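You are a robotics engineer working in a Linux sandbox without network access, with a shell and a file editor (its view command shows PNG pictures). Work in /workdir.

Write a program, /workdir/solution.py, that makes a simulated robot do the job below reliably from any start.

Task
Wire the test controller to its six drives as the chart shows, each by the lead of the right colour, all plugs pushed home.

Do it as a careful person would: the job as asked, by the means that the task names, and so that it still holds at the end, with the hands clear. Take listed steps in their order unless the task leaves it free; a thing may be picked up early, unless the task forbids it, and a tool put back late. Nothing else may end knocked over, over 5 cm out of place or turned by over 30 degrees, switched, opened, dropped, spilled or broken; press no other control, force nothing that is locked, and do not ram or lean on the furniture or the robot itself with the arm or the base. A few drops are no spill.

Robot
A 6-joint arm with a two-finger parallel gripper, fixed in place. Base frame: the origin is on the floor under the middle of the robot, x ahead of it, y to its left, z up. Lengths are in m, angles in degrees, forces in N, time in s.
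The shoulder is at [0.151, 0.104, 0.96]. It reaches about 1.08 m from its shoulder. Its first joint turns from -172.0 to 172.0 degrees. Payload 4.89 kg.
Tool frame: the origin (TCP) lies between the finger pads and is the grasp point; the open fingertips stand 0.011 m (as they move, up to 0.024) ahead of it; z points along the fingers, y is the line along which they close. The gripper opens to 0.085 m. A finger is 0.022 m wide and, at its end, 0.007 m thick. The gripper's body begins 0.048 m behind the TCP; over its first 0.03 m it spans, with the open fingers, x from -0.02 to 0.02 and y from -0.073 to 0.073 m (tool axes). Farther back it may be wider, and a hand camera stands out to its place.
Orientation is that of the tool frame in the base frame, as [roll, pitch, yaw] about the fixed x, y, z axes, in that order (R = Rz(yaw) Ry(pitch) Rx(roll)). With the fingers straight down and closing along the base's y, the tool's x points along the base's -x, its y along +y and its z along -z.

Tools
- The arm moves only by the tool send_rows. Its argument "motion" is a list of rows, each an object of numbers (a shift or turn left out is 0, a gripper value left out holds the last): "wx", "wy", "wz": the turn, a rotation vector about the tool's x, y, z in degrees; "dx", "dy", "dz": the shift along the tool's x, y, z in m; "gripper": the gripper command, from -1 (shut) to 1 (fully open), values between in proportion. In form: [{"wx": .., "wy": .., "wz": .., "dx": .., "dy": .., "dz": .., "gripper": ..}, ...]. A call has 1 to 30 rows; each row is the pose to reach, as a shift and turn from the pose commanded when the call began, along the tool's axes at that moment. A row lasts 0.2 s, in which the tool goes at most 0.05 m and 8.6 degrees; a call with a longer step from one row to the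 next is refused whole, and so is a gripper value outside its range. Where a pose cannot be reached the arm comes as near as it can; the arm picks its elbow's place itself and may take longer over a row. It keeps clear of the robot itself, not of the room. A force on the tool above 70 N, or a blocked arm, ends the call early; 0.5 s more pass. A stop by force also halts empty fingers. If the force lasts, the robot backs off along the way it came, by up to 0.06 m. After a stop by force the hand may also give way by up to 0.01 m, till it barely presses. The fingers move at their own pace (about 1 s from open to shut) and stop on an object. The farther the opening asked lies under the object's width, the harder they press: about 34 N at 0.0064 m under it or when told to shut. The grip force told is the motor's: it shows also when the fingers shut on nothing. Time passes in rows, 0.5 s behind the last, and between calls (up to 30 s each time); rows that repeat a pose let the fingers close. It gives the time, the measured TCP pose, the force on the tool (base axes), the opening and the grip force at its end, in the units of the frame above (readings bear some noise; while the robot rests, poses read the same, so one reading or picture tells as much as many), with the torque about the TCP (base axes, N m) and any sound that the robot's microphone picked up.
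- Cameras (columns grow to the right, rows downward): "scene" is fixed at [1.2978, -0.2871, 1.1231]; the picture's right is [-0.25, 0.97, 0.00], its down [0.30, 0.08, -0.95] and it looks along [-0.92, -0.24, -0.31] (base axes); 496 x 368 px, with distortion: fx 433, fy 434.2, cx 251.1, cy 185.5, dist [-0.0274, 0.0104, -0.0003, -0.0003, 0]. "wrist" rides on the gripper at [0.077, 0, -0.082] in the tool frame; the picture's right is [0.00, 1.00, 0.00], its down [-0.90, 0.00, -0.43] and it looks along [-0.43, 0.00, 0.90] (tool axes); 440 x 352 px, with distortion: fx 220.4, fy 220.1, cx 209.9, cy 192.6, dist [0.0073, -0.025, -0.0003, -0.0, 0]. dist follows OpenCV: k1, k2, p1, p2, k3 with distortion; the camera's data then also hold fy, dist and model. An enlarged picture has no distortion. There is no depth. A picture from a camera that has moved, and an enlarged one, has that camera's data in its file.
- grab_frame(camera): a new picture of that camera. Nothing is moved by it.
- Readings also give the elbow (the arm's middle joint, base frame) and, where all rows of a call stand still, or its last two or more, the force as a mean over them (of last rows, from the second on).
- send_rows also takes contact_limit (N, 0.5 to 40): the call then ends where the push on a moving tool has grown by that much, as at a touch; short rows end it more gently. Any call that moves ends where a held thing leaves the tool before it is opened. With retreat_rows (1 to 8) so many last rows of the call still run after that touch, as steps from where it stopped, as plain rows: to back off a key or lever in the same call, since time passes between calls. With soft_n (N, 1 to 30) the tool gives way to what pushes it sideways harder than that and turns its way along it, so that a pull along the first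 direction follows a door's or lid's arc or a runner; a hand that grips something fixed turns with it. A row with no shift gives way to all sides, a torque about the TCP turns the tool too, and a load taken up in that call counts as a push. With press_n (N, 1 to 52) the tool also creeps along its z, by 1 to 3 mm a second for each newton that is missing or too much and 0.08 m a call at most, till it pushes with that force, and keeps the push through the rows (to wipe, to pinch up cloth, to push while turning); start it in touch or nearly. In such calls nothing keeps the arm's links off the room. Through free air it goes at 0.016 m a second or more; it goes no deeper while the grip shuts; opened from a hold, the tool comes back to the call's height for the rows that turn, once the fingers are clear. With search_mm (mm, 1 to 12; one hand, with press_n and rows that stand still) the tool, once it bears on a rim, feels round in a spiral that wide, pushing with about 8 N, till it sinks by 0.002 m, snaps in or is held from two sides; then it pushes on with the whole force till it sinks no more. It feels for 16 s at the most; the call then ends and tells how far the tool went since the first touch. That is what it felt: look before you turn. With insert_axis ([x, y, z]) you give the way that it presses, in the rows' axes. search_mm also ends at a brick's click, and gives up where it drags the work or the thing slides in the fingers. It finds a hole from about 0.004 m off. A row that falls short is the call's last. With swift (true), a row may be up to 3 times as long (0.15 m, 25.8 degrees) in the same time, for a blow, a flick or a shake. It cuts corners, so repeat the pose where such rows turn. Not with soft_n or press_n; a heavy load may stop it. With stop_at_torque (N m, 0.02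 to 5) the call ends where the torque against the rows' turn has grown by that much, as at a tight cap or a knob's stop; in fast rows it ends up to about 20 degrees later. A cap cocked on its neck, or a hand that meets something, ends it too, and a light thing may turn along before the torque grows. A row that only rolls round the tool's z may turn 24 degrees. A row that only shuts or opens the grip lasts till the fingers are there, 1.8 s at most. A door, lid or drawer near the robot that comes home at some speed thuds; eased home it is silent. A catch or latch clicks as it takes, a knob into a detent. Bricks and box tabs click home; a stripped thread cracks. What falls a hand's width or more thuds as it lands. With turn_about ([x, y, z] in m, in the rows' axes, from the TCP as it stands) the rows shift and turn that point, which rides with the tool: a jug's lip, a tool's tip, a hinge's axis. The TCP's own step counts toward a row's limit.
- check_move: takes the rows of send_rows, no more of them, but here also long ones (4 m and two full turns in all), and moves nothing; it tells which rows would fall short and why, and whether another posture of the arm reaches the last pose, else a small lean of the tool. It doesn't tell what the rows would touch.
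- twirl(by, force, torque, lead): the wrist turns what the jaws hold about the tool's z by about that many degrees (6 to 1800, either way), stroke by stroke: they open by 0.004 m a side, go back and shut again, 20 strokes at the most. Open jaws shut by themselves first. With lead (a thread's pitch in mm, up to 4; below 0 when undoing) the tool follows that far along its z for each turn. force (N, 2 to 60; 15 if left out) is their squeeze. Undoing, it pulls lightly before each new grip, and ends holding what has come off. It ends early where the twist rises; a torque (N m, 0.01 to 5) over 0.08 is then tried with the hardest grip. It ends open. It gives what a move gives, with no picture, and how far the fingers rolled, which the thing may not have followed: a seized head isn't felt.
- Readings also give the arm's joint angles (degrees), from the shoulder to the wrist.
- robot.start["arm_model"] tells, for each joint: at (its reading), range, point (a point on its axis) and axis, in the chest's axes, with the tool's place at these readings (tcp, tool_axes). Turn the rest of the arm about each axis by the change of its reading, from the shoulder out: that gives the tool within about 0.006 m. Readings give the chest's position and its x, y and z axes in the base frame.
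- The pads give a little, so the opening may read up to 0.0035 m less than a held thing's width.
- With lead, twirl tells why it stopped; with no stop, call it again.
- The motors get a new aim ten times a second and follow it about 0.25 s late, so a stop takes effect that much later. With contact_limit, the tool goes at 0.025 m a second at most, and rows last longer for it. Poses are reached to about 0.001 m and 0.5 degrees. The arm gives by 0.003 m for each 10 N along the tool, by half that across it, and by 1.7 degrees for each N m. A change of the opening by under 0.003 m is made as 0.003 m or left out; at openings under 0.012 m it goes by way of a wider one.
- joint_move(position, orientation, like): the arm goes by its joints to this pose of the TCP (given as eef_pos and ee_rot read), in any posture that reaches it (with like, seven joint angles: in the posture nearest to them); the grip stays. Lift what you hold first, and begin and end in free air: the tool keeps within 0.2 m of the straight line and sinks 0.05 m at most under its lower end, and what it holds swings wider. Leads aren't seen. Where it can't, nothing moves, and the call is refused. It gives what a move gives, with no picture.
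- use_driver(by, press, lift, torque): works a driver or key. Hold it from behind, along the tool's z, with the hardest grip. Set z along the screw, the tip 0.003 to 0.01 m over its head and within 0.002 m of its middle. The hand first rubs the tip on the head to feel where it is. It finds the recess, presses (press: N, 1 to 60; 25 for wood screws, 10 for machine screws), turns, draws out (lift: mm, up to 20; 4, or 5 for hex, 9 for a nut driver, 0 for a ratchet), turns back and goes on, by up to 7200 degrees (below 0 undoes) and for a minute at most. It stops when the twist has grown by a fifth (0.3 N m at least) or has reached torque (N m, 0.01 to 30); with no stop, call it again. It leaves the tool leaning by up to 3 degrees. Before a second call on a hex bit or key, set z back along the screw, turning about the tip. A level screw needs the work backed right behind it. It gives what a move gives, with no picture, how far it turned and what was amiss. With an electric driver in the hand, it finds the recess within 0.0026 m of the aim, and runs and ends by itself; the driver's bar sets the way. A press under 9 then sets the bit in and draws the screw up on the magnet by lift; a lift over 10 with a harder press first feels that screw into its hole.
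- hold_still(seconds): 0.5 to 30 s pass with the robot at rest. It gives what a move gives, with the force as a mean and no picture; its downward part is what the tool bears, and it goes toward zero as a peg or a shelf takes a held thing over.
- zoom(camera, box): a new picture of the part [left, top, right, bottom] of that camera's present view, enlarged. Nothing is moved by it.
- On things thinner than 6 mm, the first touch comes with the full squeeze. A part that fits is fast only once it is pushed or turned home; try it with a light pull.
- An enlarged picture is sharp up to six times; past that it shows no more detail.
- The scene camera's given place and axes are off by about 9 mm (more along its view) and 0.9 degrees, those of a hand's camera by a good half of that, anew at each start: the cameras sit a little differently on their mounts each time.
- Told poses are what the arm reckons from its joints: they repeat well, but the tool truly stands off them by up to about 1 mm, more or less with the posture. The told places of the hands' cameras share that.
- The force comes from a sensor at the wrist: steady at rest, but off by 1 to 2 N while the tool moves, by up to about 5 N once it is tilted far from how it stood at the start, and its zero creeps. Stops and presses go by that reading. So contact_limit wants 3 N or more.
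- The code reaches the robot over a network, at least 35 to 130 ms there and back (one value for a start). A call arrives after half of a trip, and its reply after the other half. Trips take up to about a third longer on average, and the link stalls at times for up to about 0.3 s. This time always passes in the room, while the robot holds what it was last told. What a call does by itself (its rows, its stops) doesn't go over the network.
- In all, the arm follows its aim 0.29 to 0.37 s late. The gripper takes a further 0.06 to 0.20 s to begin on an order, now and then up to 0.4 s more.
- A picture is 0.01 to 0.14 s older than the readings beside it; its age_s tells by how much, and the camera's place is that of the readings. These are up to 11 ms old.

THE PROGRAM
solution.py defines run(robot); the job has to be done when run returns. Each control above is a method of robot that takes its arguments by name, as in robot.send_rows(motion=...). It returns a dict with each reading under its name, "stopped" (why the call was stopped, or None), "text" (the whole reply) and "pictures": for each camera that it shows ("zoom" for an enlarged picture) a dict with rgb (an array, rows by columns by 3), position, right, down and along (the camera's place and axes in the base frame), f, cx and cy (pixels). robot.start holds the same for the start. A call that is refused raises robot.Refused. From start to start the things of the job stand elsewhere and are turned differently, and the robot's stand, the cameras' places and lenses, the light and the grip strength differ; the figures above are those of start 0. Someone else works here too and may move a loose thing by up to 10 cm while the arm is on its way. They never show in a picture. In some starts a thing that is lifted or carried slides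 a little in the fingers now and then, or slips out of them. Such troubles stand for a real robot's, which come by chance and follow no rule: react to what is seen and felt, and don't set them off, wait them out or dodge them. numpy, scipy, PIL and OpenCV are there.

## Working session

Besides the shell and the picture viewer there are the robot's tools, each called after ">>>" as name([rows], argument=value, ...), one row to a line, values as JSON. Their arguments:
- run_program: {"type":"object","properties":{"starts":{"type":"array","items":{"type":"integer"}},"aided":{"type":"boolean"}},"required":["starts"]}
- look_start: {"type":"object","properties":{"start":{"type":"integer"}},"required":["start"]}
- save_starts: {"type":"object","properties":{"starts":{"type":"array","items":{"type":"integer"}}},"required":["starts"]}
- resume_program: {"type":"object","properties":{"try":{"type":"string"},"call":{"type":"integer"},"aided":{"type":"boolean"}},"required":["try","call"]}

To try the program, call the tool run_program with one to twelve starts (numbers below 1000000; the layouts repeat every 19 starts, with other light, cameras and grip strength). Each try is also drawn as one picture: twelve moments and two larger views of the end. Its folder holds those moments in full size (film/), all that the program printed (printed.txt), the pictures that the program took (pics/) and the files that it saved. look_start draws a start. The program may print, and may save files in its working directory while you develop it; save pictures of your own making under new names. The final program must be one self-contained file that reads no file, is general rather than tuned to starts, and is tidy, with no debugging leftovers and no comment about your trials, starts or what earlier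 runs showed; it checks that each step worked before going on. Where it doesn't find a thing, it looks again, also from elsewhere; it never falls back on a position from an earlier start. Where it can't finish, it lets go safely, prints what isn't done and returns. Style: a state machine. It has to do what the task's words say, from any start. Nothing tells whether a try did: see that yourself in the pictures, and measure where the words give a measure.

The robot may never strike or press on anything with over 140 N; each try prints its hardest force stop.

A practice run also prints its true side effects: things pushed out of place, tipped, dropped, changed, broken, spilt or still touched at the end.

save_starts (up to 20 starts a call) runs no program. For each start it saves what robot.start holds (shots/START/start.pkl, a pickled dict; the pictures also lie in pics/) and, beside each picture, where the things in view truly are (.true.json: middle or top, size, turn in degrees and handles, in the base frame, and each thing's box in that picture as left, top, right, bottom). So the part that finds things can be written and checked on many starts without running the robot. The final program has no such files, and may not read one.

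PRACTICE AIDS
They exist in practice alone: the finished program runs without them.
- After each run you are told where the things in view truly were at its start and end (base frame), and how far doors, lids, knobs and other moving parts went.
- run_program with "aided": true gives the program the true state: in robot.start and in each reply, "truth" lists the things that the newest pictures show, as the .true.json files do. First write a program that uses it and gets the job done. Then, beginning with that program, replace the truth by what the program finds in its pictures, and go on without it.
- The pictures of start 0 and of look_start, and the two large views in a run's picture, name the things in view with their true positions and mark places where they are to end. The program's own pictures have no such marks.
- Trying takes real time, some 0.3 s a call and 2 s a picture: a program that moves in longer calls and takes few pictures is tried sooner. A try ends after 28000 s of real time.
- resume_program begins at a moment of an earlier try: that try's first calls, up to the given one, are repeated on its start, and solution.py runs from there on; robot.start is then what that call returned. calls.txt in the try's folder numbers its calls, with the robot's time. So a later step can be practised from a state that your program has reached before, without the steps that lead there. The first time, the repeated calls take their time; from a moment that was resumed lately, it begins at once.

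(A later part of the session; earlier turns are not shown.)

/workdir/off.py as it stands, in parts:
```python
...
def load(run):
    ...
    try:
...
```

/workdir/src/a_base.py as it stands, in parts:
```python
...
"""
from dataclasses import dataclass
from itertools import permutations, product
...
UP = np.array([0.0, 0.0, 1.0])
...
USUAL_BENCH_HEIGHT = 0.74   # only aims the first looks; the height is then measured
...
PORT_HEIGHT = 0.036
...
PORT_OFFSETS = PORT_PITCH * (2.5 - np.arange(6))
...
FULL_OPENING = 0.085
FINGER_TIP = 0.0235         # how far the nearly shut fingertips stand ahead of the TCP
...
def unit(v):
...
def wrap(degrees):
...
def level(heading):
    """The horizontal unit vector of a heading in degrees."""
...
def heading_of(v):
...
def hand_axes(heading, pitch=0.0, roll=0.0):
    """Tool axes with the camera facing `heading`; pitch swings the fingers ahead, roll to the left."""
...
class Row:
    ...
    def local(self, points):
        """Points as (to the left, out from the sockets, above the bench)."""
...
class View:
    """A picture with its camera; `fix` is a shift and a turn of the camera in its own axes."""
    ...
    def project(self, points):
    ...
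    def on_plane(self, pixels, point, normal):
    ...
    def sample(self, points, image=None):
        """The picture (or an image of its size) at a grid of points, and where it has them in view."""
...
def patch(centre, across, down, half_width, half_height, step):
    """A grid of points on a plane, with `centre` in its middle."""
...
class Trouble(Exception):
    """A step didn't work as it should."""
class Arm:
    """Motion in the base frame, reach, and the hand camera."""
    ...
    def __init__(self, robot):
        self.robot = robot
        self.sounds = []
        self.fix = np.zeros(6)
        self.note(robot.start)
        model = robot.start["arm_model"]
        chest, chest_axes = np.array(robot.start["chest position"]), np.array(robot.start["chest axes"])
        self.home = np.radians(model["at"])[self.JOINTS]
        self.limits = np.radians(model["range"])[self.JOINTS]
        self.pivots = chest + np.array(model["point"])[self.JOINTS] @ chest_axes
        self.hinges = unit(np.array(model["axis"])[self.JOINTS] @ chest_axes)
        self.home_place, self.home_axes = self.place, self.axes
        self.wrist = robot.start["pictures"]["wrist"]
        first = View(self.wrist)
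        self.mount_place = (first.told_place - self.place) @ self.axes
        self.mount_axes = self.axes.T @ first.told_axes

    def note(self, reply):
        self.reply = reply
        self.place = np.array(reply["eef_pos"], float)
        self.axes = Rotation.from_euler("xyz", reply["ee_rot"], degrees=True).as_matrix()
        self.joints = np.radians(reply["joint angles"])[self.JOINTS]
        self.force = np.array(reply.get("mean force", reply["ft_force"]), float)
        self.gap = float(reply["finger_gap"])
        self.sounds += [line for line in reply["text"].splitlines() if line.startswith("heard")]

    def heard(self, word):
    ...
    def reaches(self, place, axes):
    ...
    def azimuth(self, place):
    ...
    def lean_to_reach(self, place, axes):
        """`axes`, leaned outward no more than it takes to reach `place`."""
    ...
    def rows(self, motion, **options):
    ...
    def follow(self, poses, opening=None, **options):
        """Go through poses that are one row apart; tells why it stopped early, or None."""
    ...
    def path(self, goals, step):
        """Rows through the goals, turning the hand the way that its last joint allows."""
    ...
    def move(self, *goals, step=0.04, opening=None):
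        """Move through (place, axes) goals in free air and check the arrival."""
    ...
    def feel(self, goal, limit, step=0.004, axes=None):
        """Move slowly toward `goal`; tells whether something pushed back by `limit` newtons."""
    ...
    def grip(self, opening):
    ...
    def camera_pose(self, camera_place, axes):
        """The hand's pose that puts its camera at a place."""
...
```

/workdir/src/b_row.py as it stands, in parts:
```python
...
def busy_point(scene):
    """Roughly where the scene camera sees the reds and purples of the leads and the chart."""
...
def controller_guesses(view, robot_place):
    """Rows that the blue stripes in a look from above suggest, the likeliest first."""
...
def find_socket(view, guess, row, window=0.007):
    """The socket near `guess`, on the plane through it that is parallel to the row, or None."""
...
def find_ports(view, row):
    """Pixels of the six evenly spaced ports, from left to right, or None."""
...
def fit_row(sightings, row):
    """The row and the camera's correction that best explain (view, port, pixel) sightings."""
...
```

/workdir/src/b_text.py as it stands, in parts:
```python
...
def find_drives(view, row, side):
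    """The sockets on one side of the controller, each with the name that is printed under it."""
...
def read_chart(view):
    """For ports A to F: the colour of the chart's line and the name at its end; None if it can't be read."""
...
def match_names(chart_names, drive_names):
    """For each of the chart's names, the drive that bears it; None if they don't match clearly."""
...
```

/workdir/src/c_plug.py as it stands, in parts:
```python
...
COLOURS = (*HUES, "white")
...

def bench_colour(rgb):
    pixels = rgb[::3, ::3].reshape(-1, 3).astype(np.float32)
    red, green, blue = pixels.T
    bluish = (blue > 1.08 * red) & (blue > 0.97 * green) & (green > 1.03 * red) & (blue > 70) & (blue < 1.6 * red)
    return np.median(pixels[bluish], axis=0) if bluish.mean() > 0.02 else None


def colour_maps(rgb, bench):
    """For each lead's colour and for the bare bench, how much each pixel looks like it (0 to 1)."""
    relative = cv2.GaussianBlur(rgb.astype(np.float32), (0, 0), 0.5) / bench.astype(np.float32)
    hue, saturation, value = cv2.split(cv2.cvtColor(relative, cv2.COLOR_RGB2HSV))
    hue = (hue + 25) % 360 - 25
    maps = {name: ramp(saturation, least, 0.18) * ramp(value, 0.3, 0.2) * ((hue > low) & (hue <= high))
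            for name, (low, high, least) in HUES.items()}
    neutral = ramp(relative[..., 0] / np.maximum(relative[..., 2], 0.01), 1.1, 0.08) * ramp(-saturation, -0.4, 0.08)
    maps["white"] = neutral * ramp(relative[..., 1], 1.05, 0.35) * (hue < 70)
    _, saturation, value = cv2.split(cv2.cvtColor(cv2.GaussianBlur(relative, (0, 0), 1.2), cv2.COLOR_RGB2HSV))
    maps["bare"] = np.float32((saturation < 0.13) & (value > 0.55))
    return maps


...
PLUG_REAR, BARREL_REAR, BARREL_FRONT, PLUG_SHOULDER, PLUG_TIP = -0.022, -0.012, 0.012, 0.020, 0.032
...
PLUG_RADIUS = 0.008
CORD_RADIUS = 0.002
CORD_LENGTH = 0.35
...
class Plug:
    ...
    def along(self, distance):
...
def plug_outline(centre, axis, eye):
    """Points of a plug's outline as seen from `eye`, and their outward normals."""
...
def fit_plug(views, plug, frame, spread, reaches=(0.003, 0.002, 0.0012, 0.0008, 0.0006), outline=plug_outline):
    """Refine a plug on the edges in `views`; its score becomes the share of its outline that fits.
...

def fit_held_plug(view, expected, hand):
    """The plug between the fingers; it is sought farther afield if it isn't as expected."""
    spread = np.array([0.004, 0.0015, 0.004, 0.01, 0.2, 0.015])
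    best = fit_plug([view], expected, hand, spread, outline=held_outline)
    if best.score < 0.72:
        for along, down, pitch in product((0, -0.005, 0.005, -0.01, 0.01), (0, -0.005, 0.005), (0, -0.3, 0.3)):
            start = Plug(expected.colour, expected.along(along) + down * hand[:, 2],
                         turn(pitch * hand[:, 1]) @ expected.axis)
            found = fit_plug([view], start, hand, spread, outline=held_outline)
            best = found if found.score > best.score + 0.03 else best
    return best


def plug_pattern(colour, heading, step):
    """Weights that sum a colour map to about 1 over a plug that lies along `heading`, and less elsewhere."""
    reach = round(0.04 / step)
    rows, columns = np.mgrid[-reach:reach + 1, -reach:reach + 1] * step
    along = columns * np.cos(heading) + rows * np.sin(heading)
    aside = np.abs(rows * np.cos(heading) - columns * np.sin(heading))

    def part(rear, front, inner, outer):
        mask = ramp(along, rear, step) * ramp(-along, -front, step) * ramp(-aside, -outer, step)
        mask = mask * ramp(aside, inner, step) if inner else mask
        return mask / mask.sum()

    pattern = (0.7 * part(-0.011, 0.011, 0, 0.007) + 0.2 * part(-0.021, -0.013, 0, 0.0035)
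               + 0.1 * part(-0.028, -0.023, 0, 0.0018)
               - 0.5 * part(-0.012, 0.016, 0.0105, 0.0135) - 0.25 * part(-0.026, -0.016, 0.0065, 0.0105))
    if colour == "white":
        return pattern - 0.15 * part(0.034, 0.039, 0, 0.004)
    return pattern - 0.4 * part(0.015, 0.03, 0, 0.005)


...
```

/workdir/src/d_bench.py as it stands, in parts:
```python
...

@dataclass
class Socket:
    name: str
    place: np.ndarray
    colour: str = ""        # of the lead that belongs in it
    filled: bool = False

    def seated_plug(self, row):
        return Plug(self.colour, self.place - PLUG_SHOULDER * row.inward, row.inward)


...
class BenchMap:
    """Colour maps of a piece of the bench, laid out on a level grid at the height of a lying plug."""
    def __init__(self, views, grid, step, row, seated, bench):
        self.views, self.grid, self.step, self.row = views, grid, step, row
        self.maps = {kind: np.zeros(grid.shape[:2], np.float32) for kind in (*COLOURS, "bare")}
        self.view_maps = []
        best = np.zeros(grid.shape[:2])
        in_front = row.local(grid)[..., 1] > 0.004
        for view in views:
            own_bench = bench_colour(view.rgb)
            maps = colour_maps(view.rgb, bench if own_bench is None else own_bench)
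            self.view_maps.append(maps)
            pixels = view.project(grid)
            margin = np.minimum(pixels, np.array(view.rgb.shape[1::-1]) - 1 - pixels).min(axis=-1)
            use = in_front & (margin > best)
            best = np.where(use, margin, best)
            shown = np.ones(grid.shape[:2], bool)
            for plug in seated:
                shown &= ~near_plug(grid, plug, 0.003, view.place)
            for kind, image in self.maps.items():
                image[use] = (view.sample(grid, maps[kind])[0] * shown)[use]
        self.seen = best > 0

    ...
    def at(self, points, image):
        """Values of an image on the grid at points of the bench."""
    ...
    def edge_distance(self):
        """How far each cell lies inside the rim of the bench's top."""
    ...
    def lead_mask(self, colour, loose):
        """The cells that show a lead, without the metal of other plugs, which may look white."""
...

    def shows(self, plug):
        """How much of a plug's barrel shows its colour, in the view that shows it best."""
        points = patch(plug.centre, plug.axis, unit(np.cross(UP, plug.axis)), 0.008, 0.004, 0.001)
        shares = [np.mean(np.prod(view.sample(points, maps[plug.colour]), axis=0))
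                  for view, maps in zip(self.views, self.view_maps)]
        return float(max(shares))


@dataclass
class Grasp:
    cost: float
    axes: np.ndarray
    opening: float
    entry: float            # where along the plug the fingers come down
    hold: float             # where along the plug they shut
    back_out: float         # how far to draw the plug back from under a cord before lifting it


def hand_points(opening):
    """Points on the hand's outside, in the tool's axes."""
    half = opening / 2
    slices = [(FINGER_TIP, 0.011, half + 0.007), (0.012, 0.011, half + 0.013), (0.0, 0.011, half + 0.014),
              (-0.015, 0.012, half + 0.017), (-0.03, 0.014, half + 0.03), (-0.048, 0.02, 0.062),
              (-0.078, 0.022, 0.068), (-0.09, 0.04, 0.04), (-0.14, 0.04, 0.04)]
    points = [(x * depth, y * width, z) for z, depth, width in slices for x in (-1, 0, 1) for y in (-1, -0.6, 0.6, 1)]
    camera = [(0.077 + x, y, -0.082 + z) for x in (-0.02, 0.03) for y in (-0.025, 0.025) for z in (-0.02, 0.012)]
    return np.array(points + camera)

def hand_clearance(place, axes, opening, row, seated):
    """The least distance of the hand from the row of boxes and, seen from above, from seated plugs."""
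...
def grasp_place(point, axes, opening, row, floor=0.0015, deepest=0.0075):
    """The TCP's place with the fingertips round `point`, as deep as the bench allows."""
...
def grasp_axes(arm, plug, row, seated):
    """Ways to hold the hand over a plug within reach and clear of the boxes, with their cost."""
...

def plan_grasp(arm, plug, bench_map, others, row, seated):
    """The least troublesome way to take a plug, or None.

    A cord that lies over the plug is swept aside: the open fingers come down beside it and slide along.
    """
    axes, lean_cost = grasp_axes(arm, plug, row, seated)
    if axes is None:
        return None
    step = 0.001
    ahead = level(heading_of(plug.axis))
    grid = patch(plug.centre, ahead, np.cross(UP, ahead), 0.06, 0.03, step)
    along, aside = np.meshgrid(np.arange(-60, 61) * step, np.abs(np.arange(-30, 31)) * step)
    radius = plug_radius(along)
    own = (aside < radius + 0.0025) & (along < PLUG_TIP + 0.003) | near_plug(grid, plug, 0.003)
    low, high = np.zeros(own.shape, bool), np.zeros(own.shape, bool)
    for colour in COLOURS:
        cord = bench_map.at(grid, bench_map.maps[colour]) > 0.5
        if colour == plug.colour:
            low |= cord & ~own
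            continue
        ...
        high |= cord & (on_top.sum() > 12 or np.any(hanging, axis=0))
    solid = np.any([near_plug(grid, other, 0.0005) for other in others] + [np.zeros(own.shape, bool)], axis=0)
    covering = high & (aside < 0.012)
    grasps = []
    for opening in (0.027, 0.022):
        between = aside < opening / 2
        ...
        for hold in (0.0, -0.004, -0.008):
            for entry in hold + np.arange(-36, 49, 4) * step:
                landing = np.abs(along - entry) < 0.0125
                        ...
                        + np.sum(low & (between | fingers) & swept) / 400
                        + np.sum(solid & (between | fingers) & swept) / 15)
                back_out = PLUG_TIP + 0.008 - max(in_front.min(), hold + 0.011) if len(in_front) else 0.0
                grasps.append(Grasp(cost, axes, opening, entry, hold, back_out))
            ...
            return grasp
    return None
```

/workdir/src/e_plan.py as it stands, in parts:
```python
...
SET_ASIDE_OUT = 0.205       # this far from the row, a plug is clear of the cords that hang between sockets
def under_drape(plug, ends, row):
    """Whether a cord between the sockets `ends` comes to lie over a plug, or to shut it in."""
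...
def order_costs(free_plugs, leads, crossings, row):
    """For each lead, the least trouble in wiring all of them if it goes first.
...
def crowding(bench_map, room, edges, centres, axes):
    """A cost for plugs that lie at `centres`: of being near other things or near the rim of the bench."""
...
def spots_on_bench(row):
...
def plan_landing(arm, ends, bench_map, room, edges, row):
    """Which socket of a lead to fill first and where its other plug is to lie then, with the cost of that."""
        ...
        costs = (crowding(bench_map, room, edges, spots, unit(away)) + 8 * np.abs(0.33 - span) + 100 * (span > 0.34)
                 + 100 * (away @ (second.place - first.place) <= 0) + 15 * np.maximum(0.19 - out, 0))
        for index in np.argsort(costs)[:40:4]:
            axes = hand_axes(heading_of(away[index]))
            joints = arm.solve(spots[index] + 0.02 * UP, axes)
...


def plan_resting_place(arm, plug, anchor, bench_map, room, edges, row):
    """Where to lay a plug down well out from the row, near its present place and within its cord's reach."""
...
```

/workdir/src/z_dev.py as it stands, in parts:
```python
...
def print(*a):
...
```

```bash
cd /workdir && git add -A src >/dev/null 2>&1; git commit -qm "before rewrite" ; python3 - <<'E'
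import re
def sub(f,a,b,cnt=1):
    s=open(f).read(); assert s.count(a)>=1,(f,a); open(f,'w').write(s.replace(a,b,cnt))
d='src/d_bench.py'
sub(d,'''    filled: bool = False

''','''    filled: bool = False
    seen_home: bool = False

''')
sub(d,'''    def shows(self, plug):
        """How much of a plug's barrel shows its colour, in the view that shows it best."""
        points = patch(plug.centre, plug.axis, unit(np.cross(UP, plug.axis)), 0.008, 0.004, 0.001)
        shares = [np.mean(np.prod(view.sample(points, maps[plug.colour]), axis=0))
                  for view, maps in zip(self.views, self.view_maps)]
        return float(max(shares))
''','''    def shows(self, plug):
        """How much of a plug's barrel shows its colour, in the view that shows it best."""
        return max(colour_share(view, maps, plug) for view, maps in zip(self.views, self.view_maps))

    def trace_cord(self, colour, start, heading, length):
        """Points along a cord from `start` on, one TRACE_STEP apart; it is followed under what crosses it."""
        image = cv2.GaussianBlur(self.maps[colour], (0, 0), 0.001 / self.step)
        points = [start]
        while len(points) * TRACE_STEP < length:
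            for count, spread in ((1, 65), (2, 60), (3, 45), (4, 35), (5, 30)):
                bends = np.arange(-spread, spread + 1, 5)
                steps = TRACE_STEP * np.array([level(heading + bend) for bend in bends])
                found = self.at(points[-1] + count * steps, image)
                scores = found + 0.5 * self.at(points[-1] + (count + 0.7) * steps, image) - np.abs(bends) / 300
                if found[scores.argmax()] > 0.35:
                    break
            else:
                break
            points += list(points[-1] + np.arange(1, count + 1)[:, None] * steps[scores.argmax()])
            heading += bends[scores.argmax()]
        return np.array(points)

    def on_bench(self, point):
        """Where a cord that the grid shows at `point` lies, if it rests on the bench."""
        view = min(self.views, key=lambda view: np.linalg.norm(view.project(point) - view.centre))
        return view.on_plane(view.project(point), self.row.point(0, 0, CORD_RADIUS), UP)
''')
sub(d,'''            own_bench = bench_colour(view.rgb)
            maps = colour_maps(view.rgb, bench if own_bench is None else own_bench)
''','''            maps = colour_maps(view.rgb, bench)
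''')
sub(d,'''@dataclass
class Socket:''','''TRACE_STEP = 0.006


@dataclass
class Socket:''')
sub(d,'''def plan_grasp(arm, plug, bench_map, others, row, seated):
    """The least troublesome way to take a plug, or None.

    A cord that lies over the plug is swept aside: the open fingers come down beside it and slide along.
    """''','''def plan_grasp(arm, plug, bench_map, others, row, seated, failed_entries=()):
    """The least troublesome way to take a plug, or None.

    What lies over the plug or against it is swept aside: the open fingers come down farther off and slide along.
    """''')
sub(d,"ahead), 0.06, 0.03, step)","ahead), 0.07, 0.03, step)")
sub(d,"np.arange(-60, 61) * step","np.arange(-70, 71) * step")
sub(d,"np.arange(-36, 49, 4) * step","np.arange(-48, 57, 4) * step")
sub(d,'''                        + np.sum(solid & (between | fingers) & swept) / 15)
''','''                        + min(np.sum(solid & (between | fingers) & landing) / 10, 5)
                        + min(np.sum(solid & (between | fingers) & swept) / 150, 1)
                        + sum(2 * (abs(entry - failed) < 0.015) for failed in failed_entries))
''')
c='src/c_plug.py'
sub(c,'''def bench_colour(rgb):
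''','''def bench_colour(rgb, otherwise):
''')
sub(c,"if bluish.mean() > 0.02 else None","if bluish.mean() > 0.02 else otherwise")
sub(c,'''    relative = cv2.GaussianBlur(rgb.astype(np.float32), (0, 0), 0.5) / bench.astype(np.float32)
''','''    relative = cv2.GaussianBlur(rgb.astype(np.float32), (0, 0), 0.5) / np.float32(bench_colour(rgb, bench))
''')
sub(c,'''def plug_pattern(''','''def colour_share(view, maps, plug):
    """How much of a plug's barrel shows its colour."""
    points = patch(plug.centre, plug.axis, unit(np.cross(UP, plug.axis)), 0.008, 0.004, 0.001)
    return float(np.mean(np.prod(view.sample(points, maps[plug.colour]), axis=0)))


def seated_outline(centre, axis, eye):
    """The outline of a plug whose pin is in a socket."""
    points, normals = plug_outline(centre, axis, eye)
    shown = (points - centre) @ axis < PLUG_SHOULDER - 0.001
    return points[shown], normals[shown]


def fit_seated_plug(view, bench, home):
    """The plug that sits in a socket, at `home` or standing out from it; None if there is none of its colour."""
    frame, spread = hand_axes(heading_of(home.axis)), np.array([0.004, 0.002, 0.0005, 0.01, 0.02, 0.03])
    fits = [fit_plug([view], Plug(home.colour, home.along(-out), home.axis), frame, spread, outline=seated_outline)
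            for out in (0.0, 0.004, 0.008)]
    best = max(fits, key=lambda fit: fit.score)
    print("  seated", home.colour, [(round(1000 * (home.centre - fit.centre) @ home.axis, 1), round(fit.score, 2)) for fit in fits], round(colour_share(view, colour_maps(view.rgb, bench), best), 2))  # DEV
    return best if best.score > 0.4 and colour_share(view, colour_maps(view.rgb, bench), best) > 0.3 else None


def plug_pattern(''')
e='src/e_plan.py'
sub(e,'''+ 15 * np.maximum(0.19 - out, 0))
''','''+ 15 * np.maximum(0.19 - out, 0)
                 + 15 * np.maximum(np.abs(left) - 0.28, 0))
''')
s=open(e).read()
s=s[:s.index('def plan_resting_place')]+'''def nearness_to_mates(places, mates, row):
    """A cost for a plug at `places`: of lying so near its lead's other plug that the two may roll together."""
    left = row.local(places)[:, 0]
    return sum(50 * np.maximum(0.045 - np.abs(left - row.local(mate.centre)[0]), 0) for mate in mates)


def plan_resting_place(plug, anchor, mates, bench_map, room, edges, row):
    """Where to lay a plug down well out from the row, near its present place and within its cord's reach."""
    spots = spots_on_bench(row)
    left, out, _ = row.local(spots).T
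    costs = (crowding(bench_map, room, edges, spots, np.tile(row.inward, (len(spots), 1)))
             + 60 * np.abs(SET_ASIDE_OUT - out) + 15 * np.abs(left - row.local(plug.along(-0.04))[0])
             + nearness_to_mates(spots, mates, row))
    if anchor is not None:
        costs += 100 * np.maximum(np.linalg.norm(spots - anchor, axis=1) - 0.3, 0)
    return spots[costs.argmin()]


def cord_to_plug(bench_map, colour, plug, anchor, loose, row):
    """Points along a lead's cord toward a plug that is hard to take, and how much lead is left at each.

    If the plug isn't seen, the cord is followed from its seated end, or else from its outermost bend.
    """
    if plug is not None:
        points = bench_map.trace_cord(colour, plug.along(PLUG_REAR), heading_of(-plug.axis), 0.2)
        return points[::-1], (np.arange(len(points)) * TRACE_STEP - PLUG_REAR)[::-1]
    if anchor is not None:
        start = bench_map.as_shown(anchor)
        heading, length = row.heading + 180, CORD_LENGTH
    else:
        cells = bench_map.grid[bench_map.lead_mask(colour, loose)]
        if not len(cells):
            return np.zeros((0, 3)), np.zeros(0)
        start = cells[row.local(cells)[:, 1].argmax()]
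        heading, length = row.heading + 90, CORD_LENGTH / 2
    points = bench_map.trace_cord(colour, start, heading, length)
    return points, length - np.arange(len(points)) * TRACE_STEP - PLUG_REAR


def plan_cord_grasp(arm, points, tails, bench_map, edges, row, seated, failed_places):
    """Where and how to pinch a cord near its plug: an index into `points` and the hand's axes, or None."""
    options = []
    for index in range(2, len(points) - 2):
        point, ahead = points[index], unit(points[index + 2] - points[index - 2])
        if tails[index] < 0.045 or row.local(point)[1] < 0.03 or bench_map.at([point], edges)[0] < 0.012:
            continue
        under_fingers = patch(point, ahead, np.cross(UP, ahead), 0.014, 0.022, 0.002)
        under_fingers = under_fingers[np.abs(np.arange(-11, 12)) > 3].reshape(-1, 3)
        clutter = np.mean(sum(bench_map.at(under_fingers, bench_map.maps[colour]) for colour in COLOURS))
        bend = np.linalg.norm(points[index + 2] + points[index - 2] - 2 * point) / TRACE_STEP
        hanging = any(np.linalg.norm(point - plug.along(PLUG_REAR)) < 0.08 for plug in seated)
        tried = sum(np.linalg.norm((point - place)[:2]) < 0.02 for place in failed_places)
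        options.append((8 * clutter + bend + 10 * abs(tails[index] - 0.065) + hanging + tried, index, ahead))
    for _, index, ahead in sorted(options, key=lambda option: option[0])[:12]:
        ways = [grasp_axes(arm, Plug("", bench_map.on_bench(points[index]), sign * ahead), row, seated)
                for sign in (1, -1)]
        axes, _ = min(ways, key=lambda way: way[1])
        if axes is not None:
            return index, axes
    return None


def plan_drag(hold, tail, end, anchor, mates, bench_map, room, edges, row):
    """Where to draw a cord that is held at `hold`, so that its plug trails from `end` to a free place."""
    spots = spots_on_bench(row)
    back = end - spots
    distance = np.linalg.norm(back, axis=1)
    places = spots + back * np.minimum(tail / distance, 1)[:, None]
    costs = (crowding(bench_map, room, edges, places, unit(back)) + nearness_to_mates(places, mates, row)
             + 25 * np.abs(SET_ASIDE_OUT - row.local(places)[:, 1]) + 5 * np.linalg.norm(spots - hold, axis=1)
             + 200 * np.maximum(0.05 - (distance - tail), 0))
    if anchor is not None:
        slack = max(CORD_LENGTH - tail - 0.01, np.linalg.norm(hold - anchor))
        costs += 1000 * np.maximum(np.linalg.norm(spots - anchor, axis=1) - slack, 0)
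    return spots[costs.argmin()]
'''
open(e,'w').write(s)
sub(d,'''    def on_bench(self, point):
        """Where a cord that the grid shows at `point` lies, if it rests on the bench."""
        view = min(self.views, key=lambda view: np.linalg.norm(view.project(point) - view.centre))
        return view.on_plane(view.project(point), self.row.point(0, 0, CORD_RADIUS), UP)
''','''    def slide_along_sight(self, point, height):
        """The place at another height over the bench that is seen in line with `point`."""
        view = min(self.views, key=lambda view: np.linalg.norm(view.project(point) - view.centre))
        return view.on_plane(view.project(point), self.row.point(0, 0, height), UP)
''')
sub(e,"bench_map.as_shown(anchor)","bench_map.slide_along_sight(anchor, PLUG_RADIUS)")
sub(e,'''        ways = [grasp_axes(arm, Plug("", bench_map.on_bench(points[index]), sign * ahead), row, seated)
                for sign in (1, -1)]
''','''        point = bench_map.slide_along_sight(points[index], CORD_RADIUS)
        ways = [grasp_axes(arm, Plug("", point, sign * ahead), row, seated) for sign in (1, -1)]
''')
E
cat > src/f_job.py <<'E'


# --------------------------------------------------------------------------------------- job

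CARRY_HEIGHT = 0.095        # of a held plug over the bench
STANDOFF = 0.017            # of its tip from the socket while it is lined up
PIN_LENGTH = PLUG_TIP - PLUG_SHOULDER
HANG_HEIGHT = 0.35          # a lead that is held by one plug hangs down this far,
HANG_BACK = 0.09            # and its other plug hangs this far behind the held one
MOST_PICKS = 45
MOST_TROUBLES = 40


class Job:
    """A state machine: each state is a method that does one step, checks it and returns the next state."""

    def __init__(self, robot):
        self.robot = robot
        self.arm = Arm(robot)
        self.row = self.bench = None
        self.sightings, self.drives, self.sockets = [], [], []
        self.overview = self.edges = self.top_view = None
        self.loose, self.doubtful = [], []
        self.colour = self.plug = self.socket = self.landing = self.grasp = self.hole = None
        self.held = self.as_taken = None
        self.snagged = self.putting_down = False
        self.aim_offset = np.zeros(3)
        self.starts = self.picks = self.pushes = self.troubles = 0
        self.failures, self.pinched_places = [], []
        self.set_asides, self.drags = Counter(), Counter()

    def run(self, state):
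        while state is not None:
            print("state", state.__name__)  # DEV
            try:
                state = state()
            except (Trouble, self.robot.Refused) as trouble:
                print(f"{state.__name__}: {trouble}")
                self.troubles += 1
                state = self.recover if self.troubles < MOST_TROUBLES else self.finish

    # Helpers

    @property
    def seated(self):
        return [socket.seated_plug(self.row) for socket in self.sockets if socket.filled and socket is not self.socket]

    @property
    def anchor(self):
        """Where the cord of the lead in hand leaves its seated plug, if it has one."""
        return next((plug.along(PLUG_REAR) for plug in self.seated if plug.colour == self.colour), None)

    @property
    def mates(self):
        """The loose plugs of the lead in hand, other than the chosen one."""
        plugs = [plug for plug in self.loose if plug.colour == self.colour]
        if self.plug is not None:
            plugs = sorted(plugs, key=lambda plug: np.linalg.norm(plug.centre - self.plug.centre))[1:]
        return plugs

    def ends(self, colour):
        return [socket for socket in self.sockets if socket.colour == colour]

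    def open_ends(self, colour):
        return [socket for socket in self.ends(colour) if not socket.filled]

    def failed_entries(self, plug):
        """Where the fingers came down in the failed tries at a plug that lies at this place."""
        return [entry for place, entry in self.failures if np.linalg.norm(place - plug.centre) < 0.012]

    def swing_to(self, azimuth):
        """Go round the robot, high above everything, and look down and outward."""
        arm = self.arm
        now = arm.azimuth(arm.place)
        goals = []
        for angle in np.linspace(now, azimuth, int(abs(azimuth - now) / 30) + 2)[1:]:
            place = arm.pivots[0] + 0.5 * level(angle)
            goals.append((np.r_[place[:2], USUAL_BENCH_HEIGHT + 0.48], hand_axes(angle)))
        arm.move(*goals, opening=FULL_OPENING)

    def face_row(self, left, spin, pitch, distance, height):
        """Put the camera at a distance from a point of the row, facing it."""
        heading = self.row.heading + spin
        camera = self.row.point(left, 0, height) - distance * level(heading)
        place, axes = self.arm.camera_pose(camera, hand_axes(heading, pitch))
        self.arm.move((place, self.arm.lean_to_reach(place, axes)))

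    def map_bench(self, views, least):
        """Map the bench and list its loose plugs; tells whether each unfinished lead shows one."""
        row = self.row
        grid = patch(row.point(0, 0.2, PLUG_RADIUS), row.left, row.inward, 0.52, 0.2, 0.001)
        self.overview = BenchMap(views, grid, 0.001, row, self.seated, self.bench)
        self.edges = self.overview.edge_distance()
        unfinished = [colour for colour in COLOURS if self.open_ends(colour)]
        self.loose = [plug for colour in unfinished
                      for plug in self.overview.plugs(colour, least)[:len(self.open_ends(colour))]]
        for plug in self.loose: print("  loose", plug.colour, row.local(plug.centre), round(wrap(heading_of(plug.axis) - row.heading)), round(plug.score, 2))  # DEV
        return {plug.colour for plug in self.loose} == set(unfinished)

    def held_plug(self):
        centre, axis = self.held
        return Plug(self.colour, self.arm.place + self.arm.axes @ centre, self.arm.axes @ axis)

    def grips_plug(self):
        return 0.0125 < self.arm.gap < 0.0178

    def carry_through(self, *goals, step):
        self.arm.move(*goals, step=step)
        if not self.grips_plug():
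            raise Trouble("the plug has slipped")

    def raised(self, height):
        """The hand's pose with the held plug straight up at a height over the bench."""
        place = self.arm.place + (height - self.row.local(self.held_plug().centre)[2]) * UP
        return place, self.arm.lean_to_reach(place, self.arm.axes)

    def pose_for_plug(self, centre, also_ahead=0.0):
        """A pose that holds the plug level at `centre`, facing the row, rolled no more than the reach needs."""
        held_centre, held_axis = self.held
        side = unit(np.cross(held_axis, [0, 0, 1.0]))
        in_hand = np.column_stack([-held_axis, side, np.cross(-held_axis, side)])
        for roll in sorted(range(-44, 45, 4), key=abs):
            axes = hand_axes(self.row.heading, 0, roll) @ in_hand.T
            place = centre - axes @ held_centre
            if all(self.arm.reaches(place + ahead * self.row.inward, axes) for ahead in {0.0, also_ahead}):
                return place, axes
        raise Trouble("a pose of the plug is out of reach")

    def note_hold(self, plug):
        """Work out how the plug sits in the fingers from how it lay, and keep a picture's measure to compare with."""
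        arm = self.arm
        height = self.row.local(plug.centre)[2] - PLUG_RADIUS
        if abs(height) < 0.0013 and abs(plug.axis[2]) < 0.06:
            plug = Plug(plug.colour, plug.centre - height * UP, level(heading_of(plug.axis)))
        self.held = (plug.centre - arm.place) @ arm.axes * [1, 0, 1], unit(plug.axis @ arm.axes * [1, 0, 1])
        self.as_taken = None
        self.measure_held()

    def measure_held(self):
        """Follow any slide of the plug since it was taken, and return the picture that shows it."""
        arm = self.arm
        view = arm.look(self.held_plug().along(0.012), 3.1)
        seen = fit_held_plug(view, self.held_plug(), arm.axes)
        if seen.score < 0.4:
            raise Trouble("the plug isn't seen between the fingers")
        now = np.array([seen.centre - arm.place, seen.axis]) @ arm.axes
        across_sight = np.cross(unit(seen.centre - view.place) @ arm.axes, [0, 1.0, 0])

        def differs(change, slack):
            shifts = change[0] + np.array([[PLUG_REAR], [PLUG_TIP]]) * change[1]
            return np.abs(shifts @ across_sight).max() > slack or np.abs(shifts[:, ::2]).max() > 3 * slack

        if self.as_taken is None:
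            self.as_taken = now if differs(now - self.held, 0.0025) else np.array(self.held), now
        pose, measure = self.as_taken
        centre, axis = pose + (now - measure) * differs(now - measure, 0.0009)
        before = self.held  # DEV
        self.held = np.array([centre[0], now[0, 1], centre[2]]), unit(axis * [1, 0, 1])
        print("  held", self.held, round(seen.score, 2), "was", before, "seen", now[0], now[1])  # DEV
        if differs(now - measure, 0.0009): print("  slid", np.round(1000 * (now - measure)[0], 1), round(np.degrees((now - measure)[1, 2])))  # DEV
        return view

    def depth(self):
        """How far the held plug's tip is inside the plane of the sockets."""
        return -self.row.local(self.held_plug().along(PLUG_TIP))[1]

    # States that find out what is to be done

    def find_controller(self):
        arm = self.arm
        self.starts += 1
        hint = busy_point(View(self.robot.start["pictures"]["scene"]))
        first = arm.azimuth(arm.place if hint is None else hint) + (0, 12, -12)[self.starts - 1]
        for swing in (0, -25, 25, -55, 55, -90, 90, -125, 125):
            if abs(first + swing) > 150:
                continue
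            self.swing_to(first + swing)
            for row in controller_guesses(arm.look(), arm.pivots[0])[:2]:
                self.row = row
                self.face_row(0, 0, 15, 0.19, 0.24)
                view = arm.look()
                pixels = find_ports(view, row)
                if pixels is not None:
                    self.sightings = [(view, np.arange(6), pixels)]
                    self.row, _, error = fit_row(self.sightings, row)
                    if error < 0.5:
                        return self.calibrate
        raise Trouble("the controller isn't found")

    def calibrate(self):
        """Look at the ports from several sides; that fixes both the row and how the camera sits on the hand."""
        for look in ((0, 35, 35, 0.2, 0.15), (0, -35, 35, 0.2, 0.15), (0, 0, 0, 0.14, 0.21)):
            self.face_row(*look)
            view = self.arm.look()
            found = [find_socket(view, self.row.point(left, 0, PORT_HEIGHT), self.row, 0.013) for left in PORT_OFFSETS]
            ports = [index for index, place in enumerate(found) if place is not None]
            if len(ports) < 3:
                raise Trouble("the ports aren't seen")
            self.sightings.append((view, np.array(ports), view.project([found[index] for index in ports])))
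            self.row, self.arm.fix, error = fit_row(self.sightings, self.row)
        print(self.row, self.arm.fix, error)  # DEV
        if error > 0.4:
            raise Trouble("the looks at the ports don't agree")
        self.bench = bench_colour(view.rgb, np.median(view.rgb, axis=(0, 1)))
        return self.read_drives

    def read_drives(self):
        self.drives = []
        for side in (1, -1):
            for left, distance, height in ((0.285, 0.17, 0.2), (0.24, 0.22, 0.2), (0.31, 0.22, 0.16)):
                self.face_row(side * left, 0, 15, distance, height)
                found = find_drives(self.arm.look(self.row.point(side * 0.285, 0, 0.04), 1.5), self.row, side)
                print("  drives", [round(float(self.row.local(place)[0]), 4) for place, _ in found])  # DEV
                if len(found) == 3:
                    break
            else:
                raise Trouble("the drives aren't found")
            self.drives += found
        return self.read_wiring

    def read_wiring(self):
        """Read the chart behind the controller; its lines give each socket the colour of its lead."""
        row = self.row
        for left, pitch, distance, height, zoom in ((0, 39, 0.15, 0.42, 1.5), (-0.06, 36, 0.12, 0.44, 1.6),
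                                                    (0.06, 36, 0.12, 0.44, 1.6), (0, 44, 0.22, 0.46, 1.3)):
            self.face_row(left, 0, pitch, distance, height)
            chart = read_chart(self.arm.look(row.point(0, -0.22, 0.1), zoom))
            matches = None if chart is None else match_names(chart[1], [name for _, name in self.drives])
            print("  chart", chart and chart[0], matches)  # DEV
            if matches is not None:
                for letter, offset, colour, index in zip("ABCDEF", PORT_OFFSETS, chart[0], matches):
                    self.sockets += [Socket(f"port {letter}", row.point(offset, 0, PORT_HEIGHT), colour),
                                     Socket(f"the drive for port {letter}", self.drives[index][0], colour)]
                return self.survey
        raise Trouble("the chart can't be read")

    # States that watch the bench and choose

    def survey(self):
        """Look at the whole bench: where the loose plugs lie, and whether the sockets are as they were left."""
        arm, row = self.arm, self.row
        self.colour = self.plug = self.socket = self.landing = self.grasp = None
        self.face_row(0, 0, -7, 0.19, 0.52)
        if not self.map_bench([arm.look(row.point(left, 0.165, 0), 1.8) for left in (0.215, -0.215)], 0.6):
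            views = []
            for left in (0.215, -0.215):
                self.face_row(left, 0, -10, 0.22, 0.42)
                views.append(arm.look(row.point(left, 0.18, 0), 1.3))
            self.map_bench(views, 0.45)
        if all(socket.filled for socket in self.sockets):
            self.doubtful = self.sockets
        else:
            self.doubtful = [socket for socket in self.sockets
                             if (self.overview.shows(socket.seated_plug(row)) > 0.35) != socket.filled]
        return self.check_sockets if self.doubtful else self.choose

    def check_sockets(self):
        """Look closely at sockets; a plug that stands out is pushed home again."""
        arm, row = self.arm, self.row
        changed, looked_from = False, None
        for socket in sorted(self.doubtful, key=lambda socket: socket.place @ row.left):
            home, left = socket.seated_plug(row), row.local(socket.place)[0]
            for aside, distance in ((0.045, 0.08), (-0.03, 0.12)):
                if looked_from is None or abs(left - looked_from) > 0.05 or aside < 0:
                    looked_from = left + aside
                    self.face_row(looked_from, 0, 0, distance, 0.25)
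                plug = fit_seated_plug(arm.look(home.centre, 3), self.bench, home)
                socket.seen_home = plug is not None and (home.centre - plug.centre) @ row.inward < 0.0025
                if socket.seen_home:
                    break
            changed |= socket.filled != (plug is not None)
            socket.filled = plug is not None
            if socket.filled and not socket.seen_home and self.picks < MOST_PICKS:
                self.picks += 1
                print("  chose", socket.colour, "standing out at", socket.name)  # DEV
                self.colour, self.plug, self.socket = socket.colour, plug, socket
                return self.inspect
        if changed:
            self.map_bench(self.overview.views, 0.6)
        return self.choose

    def choose(self):
        """Go on with a begun lead if there is one; a lead whose plugs can't be taken is drawn free by its cord."""
        row = self.row
        unfinished = [colour for colour in COLOURS if self.open_ends(colour)]
        if not unfinished and self.doubtful is not self.sockets:
            return self.survey
        if not unfinished or self.picks >= MOST_PICKS:
            return self.finish
        self.picks += 1
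        options = {}
        for plug in self.loose:
            failed = self.failed_entries(plug)
            others = [other for other in self.loose if other is not plug]
            grasp = plan_grasp(self.arm, plug, self.overview, others, row, self.seated, failed)
            if grasp is not None and len(failed) < 2 + self.drags[plug.colour] // 2:
                shut_in = any(under_drape(plug, self.ends(colour), row) for colour in set(COLOURS) - set(unfinished))
                options.setdefault(plug.colour, []).append((min(grasp.cost, 4) + 0.8 * shut_in + len(failed), plug))
        stuck = [colour for colour in unfinished if colour not in options and (self.drags[colour] < 3 or not options)]
        if stuck:
            self.colour = min(stuck, key=self.drags.__getitem__)
            self.plug = next((plug for plug in self.loose if plug.colour == self.colour), None)
            print("  chose", self.colour, self.plug and row.local(self.plug.centre), "-> drag")  # DEV
            return self.drag_cord
        options = {colour: sorted(plugs, key=lambda option: option[0]) for colour, plugs in options.items()}
        begun = [colour for colour in options if len(self.open_ends(colour)) == 1]
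        if begun:
            self.colour = min(begun, key=lambda colour: options[colour][0][0])
            self.plug, self.socket = options[self.colour][0][1], self.open_ends(self.colour)[0]
        else:
            self.begin_lead(options)
        print("  chose", self.colour, row.local(self.plug.centre), "->", self.socket.name.replace("the drive for port ", "dr.").replace("port ", "") if self.socket else "aside", "" if self.landing is None else row.local(self.landing))  # DEV
        return self.inspect

    def begin_lead(self, options):
        """Choose the next lead, or first a plug of another one that its cord would cover."""
        row = self.row
        leads = {colour: self.ends(colour) for colour in COLOURS}
        free = {colour: [plug for cost, plug in plugs if cost < plugs[0][0] + 0.7] for colour, plugs in options.items()}
        crossings = self.overview.crossings(self.loose)
        costs = order_costs(free, leads, crossings, row)
        landings = {colour: plan_landing(self.arm, leads[colour], self.overview, self.overview.room(colour, self.loose),
                                         self.edges, row) for colour in free}
        print("  order", {c[:2]: (round(float(costs[c]), 2), round(float(options[c][0][0]), 2), round(float(landings[c][0]), 2)) for c in free}, crossings)  # DEV
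        first = min(free, key=lambda colour: costs[colour] + 0.5 * options[colour][0][0] + 0.3 * landings[colour][0])
        for colour, plugs in free.items():
            covered = colour != first and all(under_drape(plug, leads[first], row) for plug in plugs)
            if covered and self.set_asides[colour] < 2:
                self.set_asides[colour] += 1
                self.colour, self.plug = colour, max(plugs, key=lambda plug: row.local(plug.centre)[1])
                return
        self.colour, self.plug = first, free[first][0]
        _, self.socket, self.landing = landings[first]
        self.snagged = any((first, colour) in crossings for colour in COLOURS if not self.open_ends(colour))

    # States that take and move a lead

    def drag_cord(self):
        """Pinch a cord where it lies free, and draw its plug out to a free place."""
        arm, row, overview = self.arm, self.row, self.overview
        self.drags[self.colour] += 1
        points, tails = cord_to_plug(overview, self.colour, self.plug, self.anchor, self.loose, row)
        plan = plan_cord_grasp(arm, points, tails, overview, self.edges, row, self.seated, self.pinched_places)
        if plan is None:
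            raise Trouble(f"the {self.colour} lead can't be taken anywhere")
        index, axes = plan
        self.pinched_places.append(points[index])
        end = points[-1] + tails[-1] * unit(points[-1] - points[-3])
        goal = plan_drag(points[index], tails[index], end, self.anchor, self.mates, overview,
                         overview.room(self.colour, self.loose), self.edges, row)
        print("  drag", row.local(points[index]), round(tails[index], 3), "end", row.local(end), "to", row.local(goal))  # DEV
        down = axes[:, 2]
        place = grasp_place(overview.slide_along_sight(points[index], CORD_RADIUS), axes, 0.02, row)
        hover = place - (0.12 if arm.reaches(place - 0.12 * down, axes) else 0.06) * down
        arm.move((hover, axes), opening=0.02)
        arm.move((place - 0.02 * down, axes), step=0.02)
        arm.feel(place + 0.004 * down, 4)
        arm.follow([(arm.place - 0.001 * down, axes)])
        arm.grip(0)
        print("  gap", arm.gap)  # DEV
        if not 0.0008 < arm.gap < 0.006:
            raise Trouble("the fingers don't hold the cord alone")
        goal = np.r_[goal[:2], arm.place[2] + 0.03]
        if not arm.feel(arm.place + 0.03 * UP, 5):
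            arm.feel(goal, 5, axes=arm.lean_to_reach(goal, axes))
        return self.let_go

    def inspect(self):
        """Look at the chosen plug from right above, and plan the grasp."""
        arm, row, plug = self.arm, self.row, self.plug
        axes, _ = grasp_axes(arm, plug, row, self.seated)
        if axes is None:
            raise Trouble("the plug is out of reach")
        place, _ = arm.camera_pose(plug.centre - 0.195 * axes[:, 2], axes)
        for back in (0, 0.02, 0.04, 0.06, 0.08):
            if arm.reaches(place + back * axes[:, 0], axes):
                break
        arm.move((place + back * axes[:, 0], axes), opening=0.027)
        self.top_view = arm.look(plug.centre, 2.4)
        grid = patch(plug.centre, row.left, row.inward, 0.09, 0.09, 0.001)
        bench_map = BenchMap([self.top_view], grid, 0.001, row, self.seated, self.bench)
        nearby = [other for colour in COLOURS for other in bench_map.plugs(colour, 0.5 if colour == plug.colour else 0.6)]
        alike = [other for other in nearby if other.colour == plug.colour]
        found = min(alike, key=lambda other: np.linalg.norm(other.centre - plug.centre), default=None)
        if found is None or abs(wrap(heading_of(found.axis) - heading_of(plug.axis))) > 150 > 0:
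            found = found and max((found, plug), key=lambda way: fit_lying_plug(self.top_view, way).score)
        if found is None:
            raise Trouble("the plug is no longer there")
        self.plug = fit_lying_plug(self.top_view, found)
        others = [other for other in nearby if np.linalg.norm(other.centre - found.centre) > 0.01]
        self.grasp = plan_grasp(arm, self.plug, bench_map, others, row, self.seated, self.failed_entries(self.plug))
        print("  plug", row.local(self.plug.centre), self.plug.axis, round(self.plug.score, 2), round(found.score, 2))  # DEV
        if self.grasp is None:
            raise Trouble("there is no way to take the plug")
        print("  grasp", {k: np.round(v, 3) for k, v in vars(self.grasp).items() if k != "axes"}, self.grasp.axes[:, 2])  # DEV
        return self.take_plug

    def take_plug(self):
        arm, row, grasp = self.arm, self.row, self.grasp
        axes, down = grasp.axes, grasp.axes[:, 2]
        hover = grasp_place(self.plug.along(np.clip(grasp.entry, -0.03, 0.01)), axes, grasp.opening, row) - 0.05 * down
        above = hover - 0.035 * down if arm.reaches(hover - 0.035 * down, axes) else hover
        arm.move((above, axes), (hover, axes), opening=grasp.opening)
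        view = arm.look(self.plug.along(0.005), 3)
        plug = fit_plug([self.top_view, view], self.plug, axes, np.array([0.003, 0.003, 0.004, 0.01, 0.15, 0.1]))
        check = fit_plug([view], plug, axes, np.full(6, 0.001), (0.001, 0.0006))
        print("  plug", row.local(plug.centre), plug.axis, round(plug.score, 2), round(check.score, 2))  # DEV
        if check.score < 0.3:
            raise Trouble("the plug has moved")
        self.plug = plug
        entry = grasp_place(plug.along(grasp.entry), axes, grasp.opening, row)
        hold = grasp_place(plug.along(grasp.hold), axes, grasp.opening, row)
        arm.move((entry - 0.02 * down, axes), step=0.015)
        if abs(grasp.entry - grasp.hold) > 0.001 and not arm.feel(entry - 0.004 * down, 5, axes=axes):
            arm.feel(hold - 0.004 * down, 6, axes=axes)
        if arm.feel(hold + 0.001 * down, 4, axes=axes):
            print("  touch", round((arm.place - hold) @ down, 4))  # DEV
            if np.linalg.norm(hold - arm.place) > 0.005:
                raise Trouble("the fingers land on something")
            arm.follow([(arm.place - 0.001 * down, axes)])
        arm.grip(0)
        if not self.grips_plug():
            raise Trouble("the fingers don't hold the plug alone")
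        self.note_hold(plug)
        self.pushes = 0
        if self.socket is not None and self.socket.filled:
            self.socket.filled, self.hole = False, self.socket.place
            arm.sounds.clear()
            return self.push_home
        if grasp.back_out:
            self.carry_through((arm.place - grasp.back_out * level(heading_of(plug.axis)) + 0.004 * UP, axes), step=0.01)
        if self.socket is None:
            return self.set_aside
        return self.carry if self.landing is None else self.lay_out

    def set_aside(self):
        """Lay the held plug down well out from the row."""
        arm, row, plug = self.arm, self.row, self.held_plug()
        room = self.overview.room(self.colour, self.loose)
        spot = plan_resting_place(plug, self.anchor, self.mates, self.overview, room, self.edges, row)
        print("  aside", row.local(spot))  # DEV
        height = max(row.local(plug.centre)[2], 0.03)
        self.carry_through(self.raised(height), self.pose_for_plug(spot + (height - PLUG_RADIUS) * UP),
                           self.pose_for_plug(spot + 0.012 * UP), step=0.02)
        arm.feel(arm.place - 0.014 * UP, 4)
        return self.let_go

    def lay_out(self):
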